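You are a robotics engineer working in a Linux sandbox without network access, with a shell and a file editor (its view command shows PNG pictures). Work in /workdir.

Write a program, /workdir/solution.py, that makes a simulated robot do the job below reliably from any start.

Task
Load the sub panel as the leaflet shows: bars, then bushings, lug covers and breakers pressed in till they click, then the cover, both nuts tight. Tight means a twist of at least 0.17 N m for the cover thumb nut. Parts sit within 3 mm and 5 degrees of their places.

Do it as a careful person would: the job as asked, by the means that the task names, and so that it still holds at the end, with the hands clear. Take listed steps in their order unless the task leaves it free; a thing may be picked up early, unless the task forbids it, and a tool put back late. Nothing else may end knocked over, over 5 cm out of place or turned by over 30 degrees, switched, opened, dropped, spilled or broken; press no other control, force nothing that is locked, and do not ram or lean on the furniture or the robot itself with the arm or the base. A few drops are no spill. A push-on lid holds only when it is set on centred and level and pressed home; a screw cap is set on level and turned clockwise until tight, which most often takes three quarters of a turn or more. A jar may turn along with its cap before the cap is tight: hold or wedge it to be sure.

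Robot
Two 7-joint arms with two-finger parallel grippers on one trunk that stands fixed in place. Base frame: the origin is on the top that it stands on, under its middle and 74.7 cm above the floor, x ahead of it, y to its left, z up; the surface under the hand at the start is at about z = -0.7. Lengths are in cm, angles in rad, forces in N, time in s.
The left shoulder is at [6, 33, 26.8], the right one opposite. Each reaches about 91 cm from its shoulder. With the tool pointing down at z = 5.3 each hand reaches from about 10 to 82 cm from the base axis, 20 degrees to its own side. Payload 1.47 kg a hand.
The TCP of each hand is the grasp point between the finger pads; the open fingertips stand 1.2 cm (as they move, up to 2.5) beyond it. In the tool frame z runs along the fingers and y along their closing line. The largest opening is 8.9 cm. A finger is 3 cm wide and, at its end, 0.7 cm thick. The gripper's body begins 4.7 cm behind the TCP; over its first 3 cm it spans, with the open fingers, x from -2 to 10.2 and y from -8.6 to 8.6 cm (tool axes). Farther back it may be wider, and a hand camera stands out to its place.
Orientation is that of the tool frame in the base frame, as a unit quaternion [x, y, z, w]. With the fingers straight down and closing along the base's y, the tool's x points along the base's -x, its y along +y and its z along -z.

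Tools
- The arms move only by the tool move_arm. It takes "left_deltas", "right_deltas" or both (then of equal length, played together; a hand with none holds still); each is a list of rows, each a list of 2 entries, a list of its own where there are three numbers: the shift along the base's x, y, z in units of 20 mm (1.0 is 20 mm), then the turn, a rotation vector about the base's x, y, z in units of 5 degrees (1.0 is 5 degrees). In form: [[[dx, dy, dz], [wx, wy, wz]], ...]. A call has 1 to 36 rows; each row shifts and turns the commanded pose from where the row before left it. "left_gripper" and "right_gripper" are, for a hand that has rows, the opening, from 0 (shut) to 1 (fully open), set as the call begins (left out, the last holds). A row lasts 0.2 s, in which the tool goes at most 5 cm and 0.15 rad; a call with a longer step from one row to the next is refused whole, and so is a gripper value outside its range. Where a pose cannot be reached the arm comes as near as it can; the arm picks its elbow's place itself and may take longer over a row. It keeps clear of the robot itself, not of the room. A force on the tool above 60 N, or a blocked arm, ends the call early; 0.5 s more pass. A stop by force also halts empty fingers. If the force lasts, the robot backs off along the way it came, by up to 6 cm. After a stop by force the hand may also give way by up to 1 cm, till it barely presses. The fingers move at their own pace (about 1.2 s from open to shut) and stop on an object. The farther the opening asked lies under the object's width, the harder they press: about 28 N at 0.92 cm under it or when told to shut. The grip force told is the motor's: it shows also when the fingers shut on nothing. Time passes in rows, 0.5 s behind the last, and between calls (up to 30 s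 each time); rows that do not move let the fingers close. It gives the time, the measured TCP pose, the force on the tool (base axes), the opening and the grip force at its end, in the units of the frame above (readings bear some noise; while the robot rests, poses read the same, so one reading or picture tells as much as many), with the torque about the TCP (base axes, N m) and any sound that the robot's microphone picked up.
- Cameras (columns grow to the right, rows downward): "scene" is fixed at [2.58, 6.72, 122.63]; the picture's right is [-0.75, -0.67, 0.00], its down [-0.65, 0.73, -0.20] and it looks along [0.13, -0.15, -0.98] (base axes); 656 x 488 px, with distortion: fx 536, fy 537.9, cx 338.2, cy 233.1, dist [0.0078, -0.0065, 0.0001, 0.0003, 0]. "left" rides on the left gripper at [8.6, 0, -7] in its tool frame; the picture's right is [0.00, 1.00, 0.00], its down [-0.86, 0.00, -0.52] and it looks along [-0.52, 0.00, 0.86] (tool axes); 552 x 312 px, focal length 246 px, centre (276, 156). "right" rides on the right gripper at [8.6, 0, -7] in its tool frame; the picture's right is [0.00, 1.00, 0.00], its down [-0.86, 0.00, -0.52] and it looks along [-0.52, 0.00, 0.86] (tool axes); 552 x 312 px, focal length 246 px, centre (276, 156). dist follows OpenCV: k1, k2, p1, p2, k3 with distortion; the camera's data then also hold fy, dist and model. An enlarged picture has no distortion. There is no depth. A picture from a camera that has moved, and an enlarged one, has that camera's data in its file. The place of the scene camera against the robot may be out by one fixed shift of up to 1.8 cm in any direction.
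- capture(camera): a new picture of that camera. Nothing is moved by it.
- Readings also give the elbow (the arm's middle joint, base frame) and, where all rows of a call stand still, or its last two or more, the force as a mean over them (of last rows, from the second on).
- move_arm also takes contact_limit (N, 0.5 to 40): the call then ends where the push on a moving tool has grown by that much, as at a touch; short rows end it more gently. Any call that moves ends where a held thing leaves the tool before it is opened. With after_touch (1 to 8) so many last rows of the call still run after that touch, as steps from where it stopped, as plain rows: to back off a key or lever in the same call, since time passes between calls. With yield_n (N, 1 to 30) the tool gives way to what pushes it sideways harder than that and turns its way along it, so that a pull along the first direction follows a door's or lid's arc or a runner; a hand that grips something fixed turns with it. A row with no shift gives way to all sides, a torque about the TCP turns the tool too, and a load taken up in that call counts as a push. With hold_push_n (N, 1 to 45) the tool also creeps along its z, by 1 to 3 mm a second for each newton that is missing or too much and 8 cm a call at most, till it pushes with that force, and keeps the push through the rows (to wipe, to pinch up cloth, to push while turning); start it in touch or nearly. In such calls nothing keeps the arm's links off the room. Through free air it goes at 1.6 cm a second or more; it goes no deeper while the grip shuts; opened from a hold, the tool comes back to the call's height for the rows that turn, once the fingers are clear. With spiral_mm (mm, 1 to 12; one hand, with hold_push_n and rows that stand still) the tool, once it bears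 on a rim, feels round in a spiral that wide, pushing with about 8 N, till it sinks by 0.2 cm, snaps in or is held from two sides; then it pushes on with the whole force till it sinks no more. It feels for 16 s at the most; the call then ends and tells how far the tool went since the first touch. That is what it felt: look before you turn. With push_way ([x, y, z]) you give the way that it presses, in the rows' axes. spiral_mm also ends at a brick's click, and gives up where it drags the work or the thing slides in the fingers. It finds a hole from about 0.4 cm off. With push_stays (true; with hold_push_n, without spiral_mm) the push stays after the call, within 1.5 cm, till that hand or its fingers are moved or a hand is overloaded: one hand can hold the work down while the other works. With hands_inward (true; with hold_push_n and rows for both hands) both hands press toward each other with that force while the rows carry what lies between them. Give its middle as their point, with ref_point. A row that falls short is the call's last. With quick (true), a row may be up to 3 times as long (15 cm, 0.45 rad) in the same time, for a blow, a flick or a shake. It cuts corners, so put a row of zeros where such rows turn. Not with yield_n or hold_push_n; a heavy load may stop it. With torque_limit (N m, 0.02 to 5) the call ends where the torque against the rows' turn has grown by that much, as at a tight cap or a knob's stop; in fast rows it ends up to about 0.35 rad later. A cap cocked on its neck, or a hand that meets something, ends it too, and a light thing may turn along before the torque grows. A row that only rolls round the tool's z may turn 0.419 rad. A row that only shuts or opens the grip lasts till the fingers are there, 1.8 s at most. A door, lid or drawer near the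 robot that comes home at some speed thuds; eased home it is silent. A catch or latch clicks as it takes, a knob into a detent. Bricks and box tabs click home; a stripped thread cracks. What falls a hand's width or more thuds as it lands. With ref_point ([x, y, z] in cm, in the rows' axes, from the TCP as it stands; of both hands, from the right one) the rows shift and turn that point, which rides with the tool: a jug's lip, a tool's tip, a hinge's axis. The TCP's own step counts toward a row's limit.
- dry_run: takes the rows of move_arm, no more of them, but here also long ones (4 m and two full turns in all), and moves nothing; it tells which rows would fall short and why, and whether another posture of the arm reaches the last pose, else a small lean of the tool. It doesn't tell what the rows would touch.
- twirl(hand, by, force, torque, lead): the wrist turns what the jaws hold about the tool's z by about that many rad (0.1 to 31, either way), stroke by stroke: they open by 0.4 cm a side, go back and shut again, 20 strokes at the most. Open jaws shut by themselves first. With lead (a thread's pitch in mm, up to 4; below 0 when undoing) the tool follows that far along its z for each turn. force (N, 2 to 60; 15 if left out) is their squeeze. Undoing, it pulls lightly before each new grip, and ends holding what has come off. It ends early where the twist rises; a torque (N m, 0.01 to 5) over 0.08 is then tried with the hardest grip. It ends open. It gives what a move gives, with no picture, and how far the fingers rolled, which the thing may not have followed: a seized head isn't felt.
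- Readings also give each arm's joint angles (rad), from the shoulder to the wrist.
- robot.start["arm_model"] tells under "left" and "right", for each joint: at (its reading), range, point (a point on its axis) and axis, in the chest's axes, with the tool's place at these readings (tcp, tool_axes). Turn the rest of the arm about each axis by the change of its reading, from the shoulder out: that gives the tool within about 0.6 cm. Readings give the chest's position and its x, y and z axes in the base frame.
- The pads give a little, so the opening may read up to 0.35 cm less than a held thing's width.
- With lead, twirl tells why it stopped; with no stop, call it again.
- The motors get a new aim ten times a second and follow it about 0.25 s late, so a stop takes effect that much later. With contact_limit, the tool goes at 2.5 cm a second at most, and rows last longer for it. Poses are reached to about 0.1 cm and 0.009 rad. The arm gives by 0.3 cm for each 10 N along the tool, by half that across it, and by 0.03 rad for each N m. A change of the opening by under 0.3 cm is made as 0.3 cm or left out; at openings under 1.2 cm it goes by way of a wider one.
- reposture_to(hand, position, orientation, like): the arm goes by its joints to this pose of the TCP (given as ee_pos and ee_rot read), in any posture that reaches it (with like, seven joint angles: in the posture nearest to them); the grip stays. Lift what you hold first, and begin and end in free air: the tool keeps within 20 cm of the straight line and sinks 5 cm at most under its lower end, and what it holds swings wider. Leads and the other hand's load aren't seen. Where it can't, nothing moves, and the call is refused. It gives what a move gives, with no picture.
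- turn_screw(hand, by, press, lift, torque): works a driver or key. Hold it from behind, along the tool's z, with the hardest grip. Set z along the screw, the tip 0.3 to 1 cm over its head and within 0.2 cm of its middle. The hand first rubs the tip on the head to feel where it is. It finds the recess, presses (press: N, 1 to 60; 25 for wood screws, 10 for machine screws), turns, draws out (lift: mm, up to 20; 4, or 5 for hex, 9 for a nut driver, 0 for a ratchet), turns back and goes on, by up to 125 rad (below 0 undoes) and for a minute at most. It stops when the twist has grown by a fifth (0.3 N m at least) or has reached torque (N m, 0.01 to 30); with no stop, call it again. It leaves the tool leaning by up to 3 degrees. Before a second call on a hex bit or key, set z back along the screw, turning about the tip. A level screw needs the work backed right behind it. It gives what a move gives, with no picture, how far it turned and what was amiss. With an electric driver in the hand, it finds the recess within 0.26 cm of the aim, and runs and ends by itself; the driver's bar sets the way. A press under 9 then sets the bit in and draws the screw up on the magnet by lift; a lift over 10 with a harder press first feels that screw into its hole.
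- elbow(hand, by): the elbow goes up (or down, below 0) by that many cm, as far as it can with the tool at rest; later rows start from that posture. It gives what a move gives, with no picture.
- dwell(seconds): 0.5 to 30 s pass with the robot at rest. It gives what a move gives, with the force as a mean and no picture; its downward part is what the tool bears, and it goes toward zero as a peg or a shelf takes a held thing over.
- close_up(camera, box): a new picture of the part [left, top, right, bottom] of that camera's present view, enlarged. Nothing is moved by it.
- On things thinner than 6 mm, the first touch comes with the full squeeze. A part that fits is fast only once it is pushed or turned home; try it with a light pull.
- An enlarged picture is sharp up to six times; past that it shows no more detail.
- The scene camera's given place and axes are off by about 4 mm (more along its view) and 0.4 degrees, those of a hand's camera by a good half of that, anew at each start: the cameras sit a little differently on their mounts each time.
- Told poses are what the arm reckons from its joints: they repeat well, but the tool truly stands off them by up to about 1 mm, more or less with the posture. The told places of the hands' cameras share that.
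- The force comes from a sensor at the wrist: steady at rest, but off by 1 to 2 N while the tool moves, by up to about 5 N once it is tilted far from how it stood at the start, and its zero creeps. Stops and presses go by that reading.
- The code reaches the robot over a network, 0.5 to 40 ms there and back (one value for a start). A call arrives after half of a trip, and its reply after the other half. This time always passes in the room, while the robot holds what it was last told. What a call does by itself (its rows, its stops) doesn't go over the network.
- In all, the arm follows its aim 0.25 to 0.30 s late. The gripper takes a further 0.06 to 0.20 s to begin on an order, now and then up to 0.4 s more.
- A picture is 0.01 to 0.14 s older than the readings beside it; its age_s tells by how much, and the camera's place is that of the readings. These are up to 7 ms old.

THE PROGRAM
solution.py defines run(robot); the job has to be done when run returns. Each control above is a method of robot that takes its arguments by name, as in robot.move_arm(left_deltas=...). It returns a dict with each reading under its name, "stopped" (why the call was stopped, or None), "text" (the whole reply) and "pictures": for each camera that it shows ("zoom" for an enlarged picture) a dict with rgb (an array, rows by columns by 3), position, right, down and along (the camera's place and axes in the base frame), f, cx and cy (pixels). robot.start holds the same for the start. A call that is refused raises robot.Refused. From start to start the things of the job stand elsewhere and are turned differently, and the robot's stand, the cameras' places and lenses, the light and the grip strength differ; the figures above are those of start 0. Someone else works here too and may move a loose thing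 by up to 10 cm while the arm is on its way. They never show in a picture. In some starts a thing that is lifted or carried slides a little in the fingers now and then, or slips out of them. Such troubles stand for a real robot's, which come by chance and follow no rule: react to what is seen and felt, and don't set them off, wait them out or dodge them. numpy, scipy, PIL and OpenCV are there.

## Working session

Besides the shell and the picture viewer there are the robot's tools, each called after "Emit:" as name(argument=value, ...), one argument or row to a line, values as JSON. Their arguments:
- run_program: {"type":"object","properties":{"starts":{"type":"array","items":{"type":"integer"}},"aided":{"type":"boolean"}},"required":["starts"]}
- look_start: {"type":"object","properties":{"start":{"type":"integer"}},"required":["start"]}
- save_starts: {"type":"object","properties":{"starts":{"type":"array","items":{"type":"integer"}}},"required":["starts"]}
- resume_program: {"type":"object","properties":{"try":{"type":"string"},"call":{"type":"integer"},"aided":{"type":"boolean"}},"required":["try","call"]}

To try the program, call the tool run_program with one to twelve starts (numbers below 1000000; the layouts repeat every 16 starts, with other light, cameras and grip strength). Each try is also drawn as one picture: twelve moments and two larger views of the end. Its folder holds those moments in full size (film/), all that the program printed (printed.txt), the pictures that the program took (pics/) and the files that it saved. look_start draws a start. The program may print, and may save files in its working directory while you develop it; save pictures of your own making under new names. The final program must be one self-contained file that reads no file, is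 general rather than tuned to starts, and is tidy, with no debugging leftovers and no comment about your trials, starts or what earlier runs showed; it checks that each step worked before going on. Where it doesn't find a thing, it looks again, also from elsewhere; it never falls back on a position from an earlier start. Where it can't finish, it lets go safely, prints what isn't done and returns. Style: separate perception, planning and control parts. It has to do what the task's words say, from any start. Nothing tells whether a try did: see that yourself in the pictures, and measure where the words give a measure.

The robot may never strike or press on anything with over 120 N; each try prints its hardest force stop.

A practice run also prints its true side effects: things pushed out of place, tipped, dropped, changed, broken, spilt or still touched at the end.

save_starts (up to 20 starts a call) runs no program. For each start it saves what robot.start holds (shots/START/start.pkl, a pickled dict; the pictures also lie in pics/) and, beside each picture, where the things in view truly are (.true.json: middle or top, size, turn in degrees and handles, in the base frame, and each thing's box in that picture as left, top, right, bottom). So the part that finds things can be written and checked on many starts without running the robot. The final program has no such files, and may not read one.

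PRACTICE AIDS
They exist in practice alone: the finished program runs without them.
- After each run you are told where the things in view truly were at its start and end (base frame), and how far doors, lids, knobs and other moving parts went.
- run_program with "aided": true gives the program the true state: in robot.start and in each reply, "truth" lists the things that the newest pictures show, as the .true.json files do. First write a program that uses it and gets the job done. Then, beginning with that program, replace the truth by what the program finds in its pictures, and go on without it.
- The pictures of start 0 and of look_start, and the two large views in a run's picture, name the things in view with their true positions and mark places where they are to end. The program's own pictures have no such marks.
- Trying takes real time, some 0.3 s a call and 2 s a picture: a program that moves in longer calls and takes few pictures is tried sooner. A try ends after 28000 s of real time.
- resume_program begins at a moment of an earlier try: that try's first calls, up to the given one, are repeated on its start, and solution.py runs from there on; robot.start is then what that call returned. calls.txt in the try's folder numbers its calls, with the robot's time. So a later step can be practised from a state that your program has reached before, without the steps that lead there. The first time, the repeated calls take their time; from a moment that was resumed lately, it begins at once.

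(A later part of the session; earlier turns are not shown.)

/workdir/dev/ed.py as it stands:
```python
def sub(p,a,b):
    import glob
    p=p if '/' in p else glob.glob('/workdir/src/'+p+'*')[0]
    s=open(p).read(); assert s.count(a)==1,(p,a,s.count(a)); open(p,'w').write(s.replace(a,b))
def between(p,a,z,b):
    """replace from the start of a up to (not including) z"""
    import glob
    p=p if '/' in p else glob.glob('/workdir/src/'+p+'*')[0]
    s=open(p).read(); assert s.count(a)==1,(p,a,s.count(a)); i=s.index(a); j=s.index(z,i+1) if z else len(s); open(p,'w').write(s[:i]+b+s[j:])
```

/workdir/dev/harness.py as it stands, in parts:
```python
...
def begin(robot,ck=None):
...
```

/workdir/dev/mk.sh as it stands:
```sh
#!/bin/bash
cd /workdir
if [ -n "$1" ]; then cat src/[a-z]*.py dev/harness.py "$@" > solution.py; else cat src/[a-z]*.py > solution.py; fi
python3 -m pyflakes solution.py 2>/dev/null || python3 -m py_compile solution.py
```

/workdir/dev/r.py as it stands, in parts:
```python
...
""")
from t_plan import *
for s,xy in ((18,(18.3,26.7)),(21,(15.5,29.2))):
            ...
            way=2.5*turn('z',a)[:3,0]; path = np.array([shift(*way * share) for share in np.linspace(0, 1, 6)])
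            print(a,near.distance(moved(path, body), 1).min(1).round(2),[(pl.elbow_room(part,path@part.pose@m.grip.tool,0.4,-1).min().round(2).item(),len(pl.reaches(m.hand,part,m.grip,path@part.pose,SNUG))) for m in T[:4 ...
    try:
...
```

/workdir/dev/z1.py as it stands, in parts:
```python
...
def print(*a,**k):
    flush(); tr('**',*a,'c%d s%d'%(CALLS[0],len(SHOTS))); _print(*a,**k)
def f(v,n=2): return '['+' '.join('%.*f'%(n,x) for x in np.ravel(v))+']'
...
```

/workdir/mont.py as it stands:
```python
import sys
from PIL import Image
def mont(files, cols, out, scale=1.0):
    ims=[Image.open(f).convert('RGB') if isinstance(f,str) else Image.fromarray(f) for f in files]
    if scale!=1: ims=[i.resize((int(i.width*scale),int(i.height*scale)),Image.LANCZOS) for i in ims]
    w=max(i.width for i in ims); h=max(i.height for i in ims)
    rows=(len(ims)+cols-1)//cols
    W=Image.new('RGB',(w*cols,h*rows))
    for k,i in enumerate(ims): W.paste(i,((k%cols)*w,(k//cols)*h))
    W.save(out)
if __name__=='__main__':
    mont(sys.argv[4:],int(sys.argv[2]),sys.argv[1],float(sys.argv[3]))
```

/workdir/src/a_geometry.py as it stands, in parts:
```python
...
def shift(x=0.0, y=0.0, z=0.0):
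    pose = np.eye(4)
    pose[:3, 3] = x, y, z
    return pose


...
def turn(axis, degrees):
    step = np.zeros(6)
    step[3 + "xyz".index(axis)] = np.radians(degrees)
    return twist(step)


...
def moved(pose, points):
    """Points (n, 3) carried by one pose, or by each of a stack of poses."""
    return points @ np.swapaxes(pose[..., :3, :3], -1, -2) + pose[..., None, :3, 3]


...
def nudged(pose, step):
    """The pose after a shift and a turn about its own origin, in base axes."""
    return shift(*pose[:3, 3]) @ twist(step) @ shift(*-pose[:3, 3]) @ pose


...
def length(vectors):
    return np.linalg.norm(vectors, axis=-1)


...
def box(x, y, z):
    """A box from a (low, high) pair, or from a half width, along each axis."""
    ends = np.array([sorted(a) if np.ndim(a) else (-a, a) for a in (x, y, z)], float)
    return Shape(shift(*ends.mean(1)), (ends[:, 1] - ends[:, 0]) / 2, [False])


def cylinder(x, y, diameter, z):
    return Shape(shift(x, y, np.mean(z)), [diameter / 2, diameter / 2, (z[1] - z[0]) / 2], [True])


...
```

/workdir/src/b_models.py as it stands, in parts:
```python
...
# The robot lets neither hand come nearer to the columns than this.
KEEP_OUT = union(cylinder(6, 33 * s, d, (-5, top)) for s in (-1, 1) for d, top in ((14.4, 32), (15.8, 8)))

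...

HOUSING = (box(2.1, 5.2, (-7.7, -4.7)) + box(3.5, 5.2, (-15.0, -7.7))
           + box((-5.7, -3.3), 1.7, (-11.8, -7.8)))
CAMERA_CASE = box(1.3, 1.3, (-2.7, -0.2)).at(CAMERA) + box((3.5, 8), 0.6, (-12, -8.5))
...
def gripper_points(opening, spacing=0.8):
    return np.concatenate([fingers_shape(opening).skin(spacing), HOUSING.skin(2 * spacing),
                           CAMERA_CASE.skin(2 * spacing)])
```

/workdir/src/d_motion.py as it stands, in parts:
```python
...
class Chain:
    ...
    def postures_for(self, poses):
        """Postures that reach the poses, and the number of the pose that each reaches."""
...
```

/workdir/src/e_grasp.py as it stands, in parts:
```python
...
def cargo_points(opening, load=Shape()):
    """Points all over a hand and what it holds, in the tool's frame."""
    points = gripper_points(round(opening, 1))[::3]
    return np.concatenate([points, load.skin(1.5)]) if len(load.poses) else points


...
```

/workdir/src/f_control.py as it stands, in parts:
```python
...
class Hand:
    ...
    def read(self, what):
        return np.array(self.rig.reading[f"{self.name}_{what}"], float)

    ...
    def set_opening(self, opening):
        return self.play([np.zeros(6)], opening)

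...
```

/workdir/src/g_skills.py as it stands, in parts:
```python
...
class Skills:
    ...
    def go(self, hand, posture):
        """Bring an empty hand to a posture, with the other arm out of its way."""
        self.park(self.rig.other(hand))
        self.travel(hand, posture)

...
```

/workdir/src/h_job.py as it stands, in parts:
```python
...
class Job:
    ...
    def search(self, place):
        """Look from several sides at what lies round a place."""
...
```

View /workdir/pics/a.png

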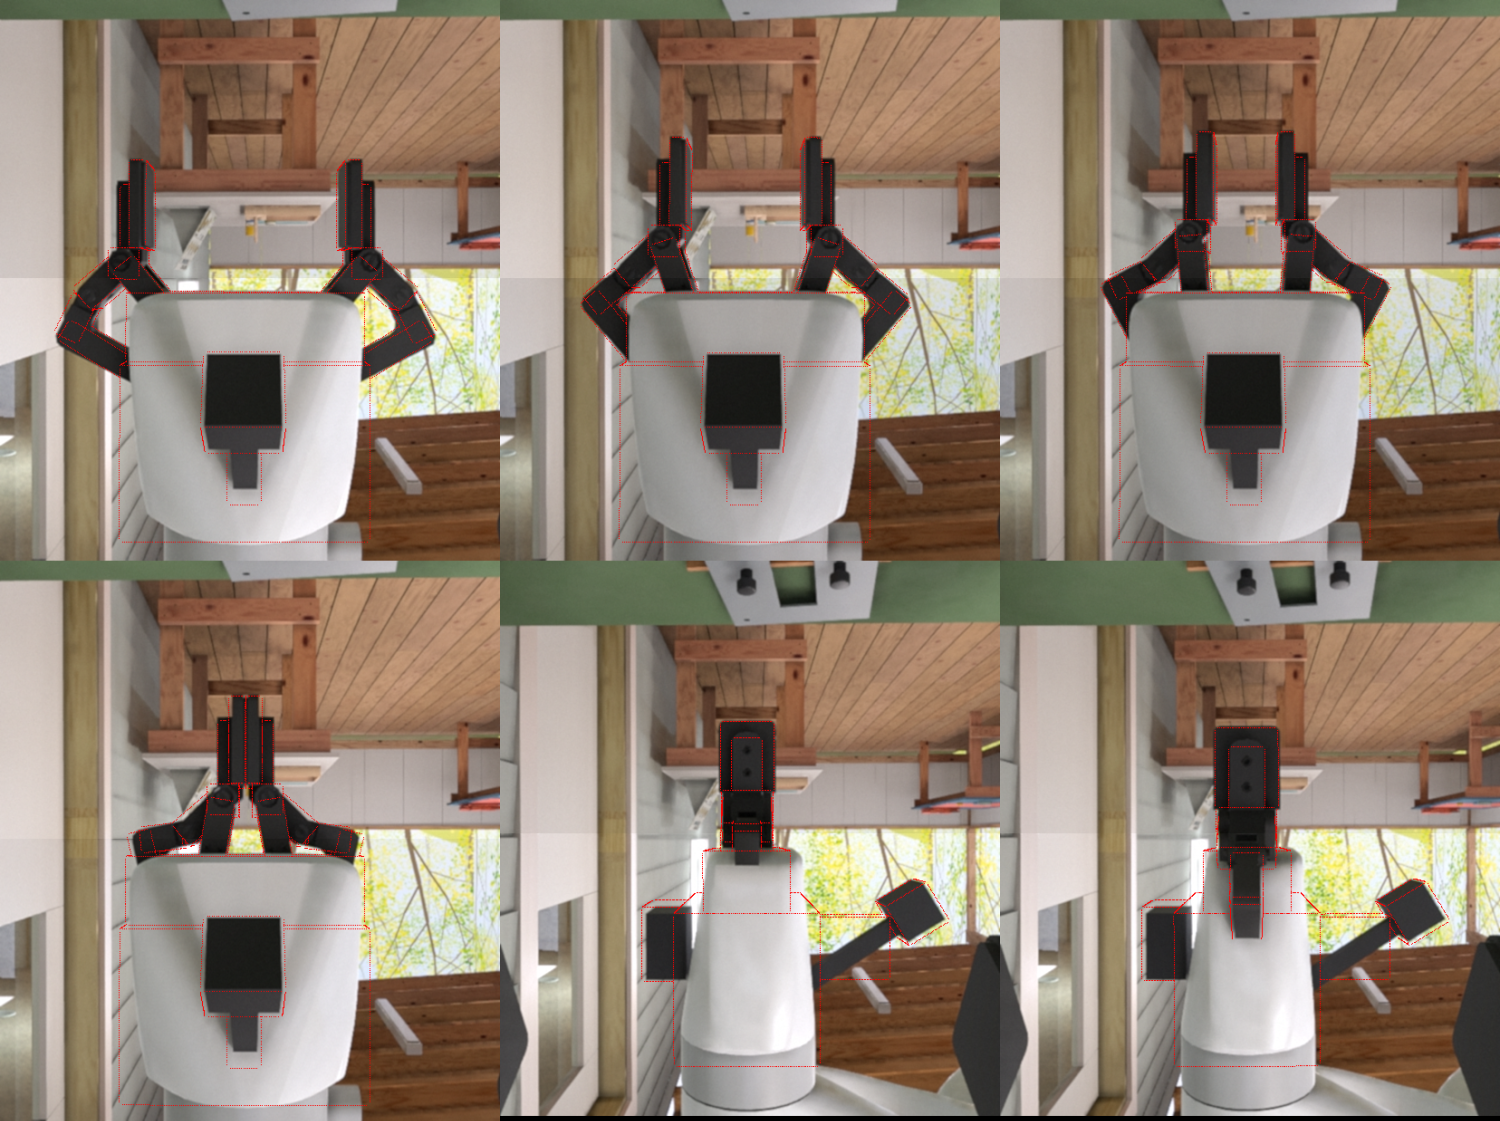

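```bash
cd /workdir/dev; python3 - <<'E'
from ed import *
sub('b_',"""HOUSING = (box(2.1, 5.2, (-7.7, -4.7)) + box(3.5, 5.2, (-15.0, -7.7))
           + box""","""HOUSING = (box(2.1, 5.2, (-14.5, -4.7)) + box(2.7, 3.8, (-14.5, -6.2))
           + cylinder(0, 0, 7.4, (-15.0, -9.0)) + box""")
s=open('r.py').read(); open('r.py','w').write(s[s.index('from t_plan'):].replace(".min().round(2).item()",".min().astype(float).round(2).item()"))
E
python3 r.py | cut -c1-220; python3 -c "
from lib import *
print(len(gripper_points(3.0)),len(gripper_points(3.0,0.35)),len(cargo_points(3.0)))"
```

```text
180 [0.4  0.64 0.88 1.   1.   0.89] [(-1.04, 1), (-0.88, 2), (-1.33, 1), (-1.04, 1)]
190 [0.4  0.64 0.72 0.83 1.   0.93] [(-0.75, 2), (-0.48, 3), (-0.94, 1), (-0.75, 2)]
200 [0.4  0.58 0.55 0.61 0.78 1.  ] [(-0.48, 2), (-0.13, 3), (-0.51, 1), (-0.48, 2)]
210 [0.4  0.5  0.39 0.36 0.45 0.7 ] [(-0.15, 2), (0.04, 4), (-0.08, 2), (-0.15, 2)]
220 [0.4  0.42 0.24 0.13 0.14 0.4 ] [(0.04, 3), (-0.01, 4), (0.04, 4), (0.04, 3)]
230 [ 0.4   0.36  0.1  -0.06 -0.09 -0.  ] [(0.04, 4), (-0.14, 4), (0.06, 4), (0.04, 4)]
240 [ 0.4   0.3  -0.03 -0.23 -0.36 -0.32] [(0.01, 5), (-0.25, 4), (-0.11, 5), (0.01, 5)]
no hand can get hold of the thumb nut
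right 2.64 28.151540795526262 [ 16.768  29.429   2.168 176.447  15.78  -23.23 ] [12.    18.    -0.503] 8.384023666381836
1404 6110 468
```

```bash
cd /workdir; cat > dev/x2.py <<'E'
def run(robot):
    job=begin(robot); S=job.scene; S.strays = box((-10, 90), 120, (-5, 11)) + box((49, 90), 120, (0, 28))
    for name in ('right','left'):
      hand=job.rig.hands[name]; d=np.array([0.8,-0.6,0]); base=shift(*(np.array([6,33,24])+d*22))@turn('z',np.degrees(np.arctan2(d[1],d[0])))@turn('y',180)
      poses=np.array([base@turn('z',a) for a in range(0,360,90)]); q,o=hand.chain.postures_for(poses)
      if name=='left': q=q[np.abs(q[:,4])>1.5]
      q=q[np.argmin(np.abs(q[:,6])+np.abs(q[:,2])+np.abs(q[:,4]))]; job.skills.go(hand,q); hand.set_opening(0)
      for roll in range(-135,136,45):
            T=hand.pose; steps=[np.r_[0,0,-20.5,T[:3,2]*np.radians(roll)]]+[np.r_[-d*0.4,0,0,0]]*35
            rows=[[(s[:3]/2).tolist(),(np.degrees(s[3:])/5).tolist()] for s in steps]
            r=robot.dry_run(**{name+'_deltas':rows})['text']; m=re.search(r'\(row (\d+): ([^;]*); short by ([\d.]+)',r)
            if not m: print(name,roll,r[:60]); continue
            P=nudged(T,sum(steps[:int(m[1])])); P=shift(*d*float(m[3]))@P; pts=gripper_points(0.0,0.4); W=moved(P,pts); k=np.argmin(length(W[:,:2]-(6,33)))
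            print(name,roll,m[1],m[2][-14:],m[3],'r %.1f'%length(W[k,:2]-(6,33)),f(pts[k],1))
E
dev/mk.sh dev/z1.py dev/x2.py
```

```text
(no output)
```

Emit:
run_program(
  starts=[18],
  aided=true,
)

```text
start 18: the program crashed; ended at 15 s after 14 calls; force stops 0; side effects: none; picture: runs/046_start18/film.png
truly, at the start (base frame, cm): silver neutral bar middle [57.1, -22.1, 0.2], turned -88.0 degrees; copper ground bar middle [47.2, -0.1, 0.2], turned -93.0 degrees; gray panel cover middle [44.9, 56.2, 2.1], turned -17.0 degrees; black double breaker middle [32.3, -23.5, 1.9], turned -50.0 degrees; gray single breaker middle [29.6, -8.7, 0.7], turned -44.0 degrees; black single breaker middle [19.4, -30.7, 0.7], turned -153.0 degrees; gray double breaker middle [44.3, 23.3, 1.9], turned -5.0 degrees; white single breaker middle [12.5, -9.1, 0.7], turned -81.0 degrees; black single breaker middle [49.3, -19.5, 0.7], turned 97.0 degrees; black cable bushing middle [41.7, 6.1, 0.6], turned -128.0 degrees; yellow lug cover middle [12.5, 24.4, 0.5], turned 66.0 degrees; cover thumb nut middle [18.3, 26.7, 0.2], turned 108.0 degrees; black cable bushing middle [6.5, 21.9, 0.6], turned -42.0 degrees; yellow lug cover middle [45.1, 34.1, 0.5], turned 21.0 degrees; cover thumb nut middle [24.9, 33.1, 0.2], turned 67.0 degrees; leaflet middle [64.8, 19.4, 12.7], turned -87.0 degrees
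truly, at the end (base frame, cm): silver neutral bar middle [57.1, -22.1, 0.2], turned -88.0 degrees; copper ground bar middle [47.2, -0.1, 0.2], turned -93.0 degrees; gray panel cover middle [44.9, 56.2, 2.1], turned -17.0 degrees; black double breaker middle [32.3, -23.5, 1.9], turned -50.0 degrees; gray single breaker middle [29.6, -8.7, 0.7], turned -44.0 degrees; black single breaker middle [19.4, -30.7, 0.7], turned -153.0 degrees; gray double breaker middle [44.3, 23.3, 1.9], turned -5.0 degrees; white single breaker middle [12.5, -9.1, 0.7], turned -81.0 degrees; black single breaker middle [49.3, -19.5, 0.7], turned 97.0 degrees; black cable bushing middle [41.7, 6.1, 0.6], turned -128.0 degrees; yellow lug cover middle [12.5, 24.4, 0.5], turned 66.0 degrees; cover thumb nut middle [18.3, 26.7, 0.2], turned 108.0 degrees; black cable bushing middle [6.5, 21.9, 0.6], turned -42.0 degrees; yellow lug cover middle [45.1, 34.1, 0.5], turned 21.0 degrees; cover thumb nut middle [24.9, 33.1, 0.2], turned 67.0 degrees; leaflet middle [64.8, 19.4, 12.7], turned -87.0 degrees
right -135 25 e robot's body 0.6 r 7.9 [9.3 1.3 -6.8]
right -90 13 e robot's body 0.6 r 6.7 [11.1 0.0 -8.6]
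right -45 25 e robot's body 0.4 r 7.8 [9.0 -1.3 -7.7]
right 0 24 e robot's body 0.5 r 7.9 [-0.0 -5.4 -3.7]
right 45 26 e robot's body 0.5 r 7.7 [-2.1 -5.2 -4.7]
right 90 26 e robot's body 0.4 r 6.7 [-5.7 0.3 -7.8]
right 135 28 e robot's body 0.7 r 7.1 [-2.1 5.2 -4.7]
Traceback (most recent call last):
  File "solution.py", line 2587, in run
    q=q[np.argmin(np.abs(q[:,6])+np.abs(q[:,2])+np.abs(q[:,4]))]; job.skills.go(hand,q); hand.set_opening(0)
        ~~~~~~~~~^^^^^^^^^^^^^^^^^^^^^^^^^^^^^^^^^^^^^^^^^^^^^^
ValueError: attempt to get argmin of an empty sequence
```

```bash
cd /workdir/dev; python3 - <<'E'
from ed import *
sub('b_',"((14.4, 32), (15.8, 8))","((14.2, 32), (15.4, 8))")
E
python3 r.py | cut -c1-220; ls ../runs/040_start18/*.pkl ../runs/040_start21/ck_*.pkl | tr '\n' ' ' | sed 's/\.\.\/runs\///g'; grep -n "^cover\|^thumb" ../runs/040_start21/trace.txt | head -4
```

```text
180 [0.4  0.64 0.88 1.   1.   0.89] [(-0.94, 2), (-0.78, 2), (-1.23, 1), (-0.94, 2)]
190 [0.4  0.64 0.72 0.83 1.   0.93] [(-0.65, 2), (-0.38, 3), (-0.84, 1), (-0.65, 2)]
200 [0.4  0.58 0.55 0.61 0.78 1.  ] [(-0.38, 3), (-0.03, 4), (-0.41, 2), (-0.38, 3)]
210 [0.4  0.5  0.39 0.36 0.45 0.7 ] [(-0.05, 3), (0.04, 4), (0.02, 3), (-0.05, 3)]
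220 [0.4  0.42 0.24 0.13 0.14 0.4 ] [(0.04, 4), (-0.01, 4), (0.04, 4), (0.04, 4)]
230 [ 0.4   0.36  0.1  -0.06 -0.09 -0.  ] [(0.15, 6), (-0.14, 4), (0.1, 5), (0.15, 6)]
240 [ 0.4   0.3  -0.03 -0.23 -0.36 -0.32] [(0.01, 5), (-0.25, 4), (-0.11, 5), (0.01, 5)]
no hand can get hold of the thumb nut
right 2.64 29.814606821262604 [ 16.342  29.352   2.13  173.92   15.554 -34.595] [12.    18.    -0.384] 8.90146279335022
040_start18/ck_109.pkl 040_start18/ck_137.pkl 040_start18/ck_178.pkl 040_start18/ck_218.pkl 040_start18/rv_109.pkl 040_start18/shots.pkl 040_start21/ck_105.pkl 040_start21/ck_1105.pkl 040_start21/ck_1138.pkl 040_start21/ck_1172.pkl 040_start21/ck_1206.pkl 040_start21/ck_1217.pkl 040_start21/ck_1248.pkl 040_start21/ck_1259.pkl 040_start21/ck_1291.pkl 040_start21/ck_1302.pkl 040_start21/ck_1333.pkl 040_start21/ck_1344.pkl 040_start21/ck_1377.pkl 040_start21/ck_138.pkl 040_start21/ck_1388.pkl 040_start21/ck_1419.pkl 040_start21/ck_171.pkl 040_start21/ck_211.pkl 040_start21/ck_261.pkl 040_start21/ck_307.pkl 040_start21/ck_364.pkl 040_start21/ck_390.pkl 040_start21/ck_431.pkl 040_start21/ck_460.pkl 040_start21/ck_489.pkl 040_start21/ck_529.pkl 040_start21/ck_558.pkl 040_start21/ck_584.pkl 040_start21/ck_635.pkl 040_start21/ck_657.pkl 040_start21/ck_685.pkl 040_start21/ck_728.pkl 040_start21/ck_754.pkl 040_start21/ck_801.pkl 040_start21/ck_823.pkl 040_start21/ck_847.pkl 040_start21/ck_900.pkl 040_start21/ck_944.pkl 040_start21/ck_963.pkl 82:cover left SEAT from [48.1 57.6 1.7] up1.0 w2.2 tilt7 cost10 c900 t1711
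88:thumb nut left to [48 38]up1 from [42.5 25.0 -0.0] up1.0 w2.6 tilt0 cost14 c944 t1782
90:thumb nut left SEAT from [48.0 38.0 -0.1] up1.0 w2.6 tilt0 cost6 c963 t1815
95:thumb nut left to [16 -12]up1 from [15.5 29.2 0.0] up1.0 w2.6 tilt15 cost24 c1105 t2117
```

```bash
cd /workdir && ls && wc -l src/* && cat dev/mk.sh && ls dev && ls -d runs/* 2>/dev/null | tail -5; ls | head -50
```

```text
__pycache__
data
dev
mont.py
pics
runs
shots
solution.py
src
start0
   255 src/a_geometry.py
   251 src/b_models.py
   303 src/c1_vision.py
   253 src/c2_table.py
   109 src/c9_scene.py
   253 src/d_motion.py
   396 src/e_grasp.py
   235 src/f_control.py
   236 src/g_skills.py
   151 src/h_job.py
  2442 total
#!/bin/bash
cd /workdir
if [ -n "$1" ]; then cat src/[a-z]*.py dev/harness.py "$@" > solution.py; else cat src/[a-z]*.py > solution.py; fi
python3 -m pyflakes solution.py 2>/dev/null || python3 -m py_compile solution.py
V1.pkl
cal4.pkl
chk_grip.py
dims.py
ed.py
harness.py
kin0.py
kin1.py
lg.py
lib.py
mk.sh
mv.py
pole.py
q.py
q2.py
r.py
r2.py
r_nut.py
ref.py
rv.py
sh.py
t_cal.py
t_cal2.py
t_cal3.py
t_cam.py
t_col.py
t_col2.py
t_det.py
t_fing.py
t_kin.py
t_leaf.py
t_map.py
t_mod.py
t_parts.py
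t_plan.py
t_seg.py
tl.py
tri1.py
wt.py
x.py
x1.py
x2.py
x3.py
x4.py
x5.py
x6.py
x_base.py
y1.py
y2.py
y3.py
y_m.py
z1.py
runs/045_start22
runs/045_start24
runs/045_start26
runs/045_start29
runs/046_start18
__pycache__
data
dev
mont.py
pics
runs
shots
solution.py
src
start0
```

```bash
cd /workdir && cat src/e_grasp.py
```

```text
# =============================================================================
# Planning: grips, and moves of parts
# =============================================================================

RISE = 9.0      # a hand comes straight down on a part, and lifts it, by this much
UP = np.array([0.0, 0.0, 1.0])
STEEPEST = np.cos(np.radians(61))


@dataclass(frozen=True)
class Berth:
    """How much room is left round a grip, and how marginal a grip may be."""

    play: float     # how much wider than the part the fingers open
    margin: float   # how far they keep from all else
    fall: float     # how far above the table they may have to let go
    grips: int = 9  # how many grips from one direction are worth a try

    @property
    def headroom(self):
        """How far the fingers keep above the table."""
        return min(0.25, self.margin)


WIDE, USUAL, SNUG = Berth(1.0, 0.8, 0), Berth(1.0, 0.3, 0), Berth(0.4, 0.1, 0.7, 40)


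@dataclass(frozen=True, eq=False)
class Grip:
    tool: np.ndarray    # in the part's frame
    width: float
    cost: float
    settle: float = 0.0  # how much farther the fingertips feel for the ground before they shut

    def opening(self, berth):
        return round(min(OPEN, self.width + berth.play), 1)

    def lowest(self, poses):
        """The height of the gripper's lowest point, with the part at each of the poses."""
        return moved(poses @ self.tool, gripper_corners(self.width))[..., 2].min(-1)


@dataclass
class Reach:
    """A way for a hand to come down on a part that is, or is to be, at a pose."""

    cost: float
    pose: np.ndarray
    posture: np.ndarray     # with the tool raised
    opening: float
    stroke: int = 0         # degrees through which the hand has room to turn a nut there


@dataclass
class Move:
    """One hand takes a part and brings it to its seat, or to a better place on the table."""

    part: Part
    hand: object
    grip: Grip
    take: Reach
    leave: Reach
    seats: bool
    onward: float = 0.0     # the cost of the moves that have to follow

    @property
    def cost(self):
        way = length((self.take.posture - self.leave.posture) * SWEEP)
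        return self.grip.cost + self.take.cost + self.leave.cost + way + self.onward


def by_cost(options):
    return sorted(options, key=lambda option: option.cost)


@lru_cache(maxsize=None)
def gripper_corners(width):
    points = np.concatenate([gripper_points(width, 3.0), gripper_points(min(OPEN, width + 1), 3.0)])
    return points[ConvexHull(points).vertices]


def edge_grip(lean, roll, cost, settle=0.0):
    """A grip on the cover from the inner side of a knob to the edge beside it.

    The pads press at unequal heights, which makes up for the weight of the far side.
    """
    knob, edge = np.array([0, KNOB_Y - 1.08, 2.5]), np.array([0, 9.0, 0])
    _, across, up = turn("x", -lean)[:3, :3].T
    width = (edge - knob) @ across
    tips = knob + across * width / 2 - up * (2.15 - 0.7 * settle) / up[2]
    tool = shift(*tips) @ turn("x", 180 - lean) @ turn("z", roll) @ shift(z=-fingertip(width))
    return Grip(tool, round(width, 2), cost, settle)


@lru_cache(maxsize=None)
def seating_grips(kind):
    width = 2 * kind.faces[0].halves[0, 1]
    grips = [Grip(shift(x, y, z) @ turn("y", 180 + lean) @ turn("z", roll) @ shift(z=-fingertip(width)),
                  width, abs(x) + 1.5 * abs(y) + abs(lean) / 10)
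             for x, y, z in kind.holds for lean in kind.leans
             for roll in ((0, 180) if kind.folds in (1, 2) else (0,))]
    if kind is COVER:
        grips += [edge_grip(lean, roll, cost, settle) for roll in (0, 180)
                  for lean, cost, settle in ((11, 0, 0), (7, 3, 0), (4, 10, 0.6))]
    return grips


def fingertip_grip(lean, x, y):
    """The shut fingertips set down on the origin, or a little beside it."""
    tool = turn("x", 180 + lean) @ shift(x, y - 0.6 * np.sign(lean), -fingertip(0))
    return Grip(tool, 0, abs(lean) / 8 + abs(x) + abs(y))


PRESSING = [fingertip_grip(lean, 0, 0) for lean in (0, -8, 8, -15, 15)]
DRAGGING = [fingertip_grip(0, x, y) for x in (0, -0.5, 0.5, -1, 1, -1.4, 1.4) for y in (0, -0.5, 0.5)]


def face_grips(kind, face, facing, step):
    """Grips on a face from one direction that give the pads enough to hold."""
    frame, half, is_round = next(face.solids())
    width, spans = 2 * half[1], (0.4 if is_round else half[0], half[2])
    x, z = (a.ravel() for a in np.meshgrid(*[stations(h + 0.1, 0.15) for h in spans]))
    patch = moved(inverse(facing), np.stack([x, 0 * x, z], 1))
    for aside in spread(6.299, step):
        under = patch[np.abs(patch[:, 0] - aside) < 1.5]
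        for depth in (0.7, 0.85, 1.0, 1.2, 1.45, 1.8, 2.3, 3.0) if len(under) else ():
            tip = under[:, 2].min() + depth
            held = under[under[:, 2] < tip]
            area = 4 * np.prod(spans) * len(held) / len(patch)
            lever = length((moved(frame @ facing, held).mean(0) - kind.middle[:3, 3]) @ frame[:3, [0, 2]])
            if area > 0.35 + 0.15 * lever and depth < np.ptp(under[:, 2]) + 0.8:
                cost = (3 + 0.8 * lever) / min(area, 5) + 0.1 * abs(aside - held[:, 0].mean())
                yield Grip(frame @ facing @ shift(aside, 0, tip - fingertip(width)), width, cost)


@lru_cache(maxsize=None)
def carrying_grips(kind):
    """For each way of turning the tool against the part, its grips, the firmest first."""
    if kind is COVER:
        return [[grip] for grip in seating_grips(kind)]
    fineness = 1 + (kind.folds not in (1, 2))
    ways = [by_cost(face_grips(kind, face, turn("y", pitch), 0.7 / fineness))
            for face in kind.faces for pitch in np.arange(0, 360, 15 / fineness)]
    return [[replace(grip, tool=grip.tool @ turn("z", roll)) for grip in grips]
            for grips in ways if grips for roll in (0, 180)]


def points_down(tools, slant=0.6):
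    """Whether each tool points down enough, with its closing line level enough."""
    return (tools[..., 2, 2] < -STEEPEST) & (np.abs(tools[..., 2, 1]) < slant)


def spares_part(kind, grip, pose):
    """Whether the fingers come down clear of the part, and shut on nothing but the face to hold."""
    tool, shape = pose @ grip.tool, kind.shape.at(pose)
    descent = np.array([backed_off(tool, height) for height in np.arange(0, 6, 0.5)])
    return (shape.distance(moved(tool, fingers_shape(grip.width + 0.4).skin(0.4)), 1).min() > 0.15
            and shape.distance(moved(descent, fingers_shape(grip.width + 1.0).skin(0.6)), 1).min() > 0.3)


def backed_off(tools, height):
    """The tool poses raised by a height, in such a way that a part stays between the pads."""
    tools, ways = tools.copy(), UP - tools[..., :3, 1] * tools[..., 2:3, 1]
    tools[..., :3, 3] += height * ways / ways[..., 2:]
    return tools


def cargo_points(opening, load=Shape()):
    """Points all over a hand and what it holds, in the tool's frame."""
    points = gripper_points(round(opening, 1))[::3]
    return np.concatenate([points, load.skin(1.5)]) if len(load.poses) else points


def with_strokes(reaches):
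    """Those of the reaches, 10 degrees apart, about which the hand can turn to and fro."""
    for stroke, reach in itertools.product((90, 60, 30), reaches):
        steps = (stroke + 10) // 20
        beside = sum(abs(heading(inverse(reach.pose) @ r.pose)) < 10 * steps + 5 for r in reaches)
        if beside > 2 * steps and abs(reach.posture[6]) < 2.7 - np.radians(stroke) / 2:
            yield replace(reach, stroke=stroke, cost=reach.cost + (90 - stroke) / 5)


class Planner:
    """Chooses hands, grips and postures; the idle arm is taken to be parked."""

    def __init__(self, hands, scene):
        self.hands, self.scene = hands, scene
        self.spurned = []   # poses of the tool at which something went wrong
        self.slippery = []  # grips with which the present part was lost

    def space(self, hand, but=None, in_transit=False):
        """In transit the other arm is where it is, and the table may bear things not yet seen."""
        other = next(h for h in self.hands if h is not hand)
        posture = other.posture if in_transit else PARKED
        return Space(hand.chain, self.scene.room(but, 4.5 * in_transit),
                     other.chain.balls(posture[None])[0], other.chain.radii)

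    def viewpoint(self, hand, eye, target):
        """A posture from which the hand's camera looks at the target, or None."""
        space = self.space(hand)
        for _, _, track in space.tracks(looking(eye, target)[:, None], hand.posture):
            if abs(track[0, 0]) < 2.4 and space.clearance(track, cargo_points(OPEN))[0] > 2.5:
                return track[0]
        return None

    def elbow_room(self, part, tools, opening, margin):
        """How far the gripper stays from all but the part, at each of the tool poses."""
        place = tools[:, :3, 3].mean(0)
        near = (self.scene.obstacles(part) + KEEP_OUT).near(place, 22)
        if not self.scene.is_over_panel(place):
            near += box(15.25, 8.75, (FLOOR, RIM)).at(self.scene.panel)
        room = near.distance(moved(tools, cargo_points(opening)), 1.5).min(1)
        for height, spacing in ((0, 0.35 if margin < 0.3 else 0.7), (2.5, 0.8), (5, 0.8)):
            clear = room > margin
            if clear.any():
                points = moved(backed_off(tools[clear], height), gripper_points(opening, spacing))
                room[clear] = np.minimum(room[clear], near.distance(points, 1.5).min(1))
        return room

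    def reaches(self, hand, part, grip, poses, berth):
        """The hand's best way to each of the part's poses that it can reach with the grip."""
        tools, opening = poses @ grip.tool, grip.opening(berth)
        usable = np.flatnonzero(points_down(tools) & (length(tools[:, :3, 3] - hand.chain.shoulder) < 88))
        if len(usable):
            ground = self.scene.ground(part.kind, poses[0])
            usable = usable[grip.lowest(poses[usable]) > ground + berth.headroom]
        if len(usable):
            room = self.elbow_room(part, tools[usable], opening, berth.margin)
            usable, room = usable[room > berth.margin], room[room > berth.margin]
        if not len(usable):
            return []
        paths = np.stack([backed_off(tools[usable], h) for h in (RISE, RISE / 2, 0)], 1)
        best = {}
        for cost, k, track in self.space(hand, part).tracks(paths):
            failures = sum(length(gap(tool, paths[k, -1]) * (1, 1, 1, 4, 4, 4)) < 1.5
                           for tool in self.spurned)
            if k not in best and failures < 2:
                cost += 2 / (room[k] + 0.15) + 5 * (abs(paths[k, -1, 2, 1]) + failures)
                cost += 2 * sum(other.width == grip.width for other in self.slippery)
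                best[k] = Reach(cost, poses[usable[k]], track[0], opening)
        return by_cost(best.values())

    def way_out(self, part, grip):
        """The shortest clear shift along the table after which the panel does not overhang the part."""
        overhang = box(15.75, 9.25, (-1, RIM)).at(self.scene.panel)
        near = self.scene.things(part).near(part.middle, 25)
        body = part.shape.skin(0.5)
        if overhang.distance(body).min() > 0 or part.middle[2] > self.scene.table + FLOOR:
            return np.zeros(3)
        load = np.concatenate([body, moved(part.pose @ grip.tool, gripper_points(grip.width))])
        room = min(0.2, near.distance(load).min() - 0.05)
        ways = np.array([turn("z", a)[:3, 0] for a in range(0, 360, 10)]) @ self.scene.panel[:3, :3].T
        for far in np.arange(0.4, 8, 0.4):
            ways = ways[near.distance(load + far * ways[:, None], 1).min(1, initial=1) > room]
            out = overhang.distance(body + far * ways[:, None]).min(1, initial=1)
            if (out > 0).any():
                return far * ways[np.argmax(out)]
        return np.zeros(3)

    def placings(self, part, seat):
        """For each hand and grip, the best way into the seat that leaves it in the camera's sight."""
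        goals = self.scene.panel @ raised(seat.pose, seat.proud) @ part.kind.spins
        case, found = CASE.at(self.scene.panel), []
        for hand, grip in itertools.product(self.hands, seating_grips(part.kind)):
            in_sight = [not case.hides((goal @ grip.tool @ CAMERA)[:3, 3], goal[None, :3, 3] + 0.5 * UP)[0]
                        for goal in goals]
            leaves = self.reaches(hand, part, grip, goals[in_sight], USUAL if seat.thread else SNUG)
            if seat.thread:
                leaves = by_cost(with_strokes(leaves))
            found += [(hand, grip, leave) for leave in leaves[:1]]
        return found

    def free_spots(self, part, hands):
        """Open places on the table that the hands all reach, the handiest first."""
        scene = self.scene
        x, y = np.meshgrid(np.arange(12, 66, 2.0), np.arange(-70, 71, 2.0))
        spots = np.stack([x.ravel(), y.ravel(), np.full(x.size, scene.table)], 1)
        near = scene.obstacles(part) + COLUMNS + BULK.at(scene.panel)
        size = length(part.kind.corners[:, :2]).max()
        room, headroom = (near.distance(spots + (0, 0, z), 25) for z in (1, 10))
        stretch = np.max([np.abs(length((spots - h.chain.shoulder)[:, :2]) - 42) for h in hands], 0)
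        cost = (0.6 * np.maximum(0, size + 7 - room) + 0.3 * np.maximum(0, 12 - headroom)
                + 0.3 * np.maximum(0, stretch - 12) + 0.02 * length(spots - part.middle)
                + 0.03 * length(spots - scene.panel[:3, 3]))
        cost[(room < size + 1.5) | (stretch > 28) | (scene.top.distance(spots) > -12)] = np.inf
        for _ in range(8):
            if np.isfinite(cost.min()):
                spot = spots[np.argmin(cost)]
                cost[length(spots - spot) < 7] = np.inf
                yield shift(*spot)

    def takings(self, hand, part, pose, lying, berth):
        """Grips with which the hand can lift the part from a pose, and put it down as it is to lie."""
        poses, ground = pose @ part.kind.spins, self.scene.ground(part.kind, pose)
        space, found = self.space(hand, part), []
        for grips in carrying_grips(part.kind):
            tool = grips[0].tool
            usable = poses[points_down(poses @ tool) & points_down(lying @ tool, 0.1)]
            if len(usable) and space.tracks((usable[::len(usable) // 9 + 1] @ tool)[:, None]):
                grips = [g for g in grips if g.lowest(lying) > 0.3 - berth.fall
                         and g.lowest(usable).max() > ground + berth.headroom]
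                options = ((grip, take) for grip in grips[:3] + grips[3::len(grips) // berth.grips + 1]
                           for take in self.reaches(hand, part, grip, usable, berth)[:1]
                           if spares_part(part.kind, grip, take.pose))
                found += itertools.islice(options, 1)
        return sorted(found, key=lambda f: f[0].cost + f[1].cost)[:4]

    def stagings(self, hand, part, pose, lying, partners, berth):
        """Moves of the part from a pose to open places that the partners reach too, best first."""
        takings = self.takings(hand, part, pose, lying, berth)
        for spot in self.free_spots(part, {hand, *partners}) if takings else ():
            goals, moves = np.array([spot @ turn("z", a) @ lying for a in range(0, 360, 30)]), []
            for grip, take in takings:
                fall = np.clip(0.6 - grip.lowest(lying), 0, berth.fall)
                moves += [Move(part, hand, grip, take, leave, False)
                          for leave in self.reaches(hand, part, grip, raised(goals, fall), WIDE)]
            while moves:
                best = by_cost(moves)[0]
                yield best
                moves = [m for m in moves if length(gap(best.leave.pose, m.leave.pose)[3:]) > 1.2]

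    def with_onward_costs(self, moves, placings, stops):
        """Those of the moves from which the seat can be reached with so many more stops."""
        for move in moves:
            pose = self.scene.settled(move.part.kind, move.leave.pose)
            for onward in by_cost(self.first_moves(move.part, pose, placings, stops))[:1]:
                yield replace(move, onward=onward.cost)

    def first_moves(self, part, pose, placings, stops, berth=USUAL):
        """The first moves on ways from a pose to the seat, with so many stops on the table."""
        kind, seaters = part.kind, {hand for hand, _, _ in placings}
        if not stops:
            return [Move(part, hand, grip, take, leave, True) for hand, grip, leave in placings
                    if pose[2, 2] > 0.8
                    for take in self.reaches(hand, part, grip, pose @ kind.spins, berth)[:1]]
        for attitude in sorted(kind.attitudes, key=lambda a: (-round(a[2, 2]), -a[2, :3] @ pose[2, :3])):
            if attitude[2, 2] < max(pose[2, 2], 2 - stops) - 0.6:
                break
            moves = []
            for hand in self.hands:
                options = self.stagings(hand, part, pose, kind.lying(attitude),
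                                        () if hand in seaters or stops > 1 else seaters, berth)
                options = itertools.islice(options, 24 if stops == 1 else 8)
                useful = options if stops > 2 else self.with_onward_costs(options, placings, stops - 1)
                moves += itertools.islice(useful, 3)
            if moves:
                return moves
        return []

    def touches(self, part, grips):
        """Moves that set a hand's shut fingertips on top of the part, the best first."""
        top = shift(*part.middle[:2], moved(part.pose, part.kind.corners)[:, 2].max())
        poses = np.array([top @ turn("z", heading(self.scene.panel) + a) for a in range(0, 360, 10)])
        moves = []
        for hand, grip in itertools.product(self.hands, grips):
            for reach in self.reaches(hand, part, grip, poses, SNUG):
                tool = inverse(part.pose) @ reach.pose @ grip.tool
                take = replace(reach, pose=part.pose)
                moves.append(Move(part, hand, replace(grip, tool=tool), take, take, False))
        return sorted(moves, key=lambda m: m.cost + length(m.take.posture - m.hand.posture))

    def drags(self, part):
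        """Moves that draw the part by its top out of a tight place, toward the open."""
        near = (self.scene.obstacles(part) + COLUMNS).near(part.middle, 25)
        ways = np.array([far * turn("z", a)[:3, 0] for a in range(0, 360, 10) for far in (2.5, 5)])
        openness = near.distance(part.middle + ways + 2 * UP) - near.distance(part.middle + 2 * UP)
        touches, body = self.touches(part, DRAGGING), part.shape.skin(0.5)
        for way in ways[np.argsort(-openness)[:np.sum(openness > 0.5)]]:
            path = np.array([shift(*way * share) for share in np.linspace(0, 1, 11)])
            room = near.distance(moved(path, body), 1).min(1)
            for move in touches[:12] if room.min() > min(0.3, room[0] - 0.05) else ():
                if len(self.reaches(move.hand, part, move.grip, path[::2] @ part.pose, SNUG)) == 6:
                    yield replace(move, leave=replace(move.take, pose=path[-1] @ part.pose))

    def move(self, parts, seat, stops=0):
        """The next move toward the seat, for whichever of the parts gets there most easily.

        The part is to make at least so many stops on the table.
        """
        placings = self.placings(parts[0], seat)
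        if not placings:
            raise Stuck(f"no hand reaches the seat of the {seat.kind.name}")
        for berth, count in itertools.product((USUAL, SNUG), range(stops, 4)):
            moves = [m for p in parts for m in self.first_moves(p, p.pose, placings, count, berth)]
            if moves:
                return by_cost(moves)[0]
        for move in itertools.chain(*map(self.drags, parts)):
            return move
        raise Stuck(f"no hand can get hold of the {seat.kind.name}")

    def hemmed_in(self, part):
        """Whether the part will be hard to get hold of once the cover is on."""
        cover = COVER.shape.at(raised(self.scene.panel, RIM))
        later = Planner(self.hands, replace(self.scene, fixtures=self.scene.fixtures + cover))
        return cover.distance(part.middle, 20) < 16 and not any(
            later.takings(hand, part, part.pose, part.kind.lying(SAME), USUAL) for hand in self.hands)
```

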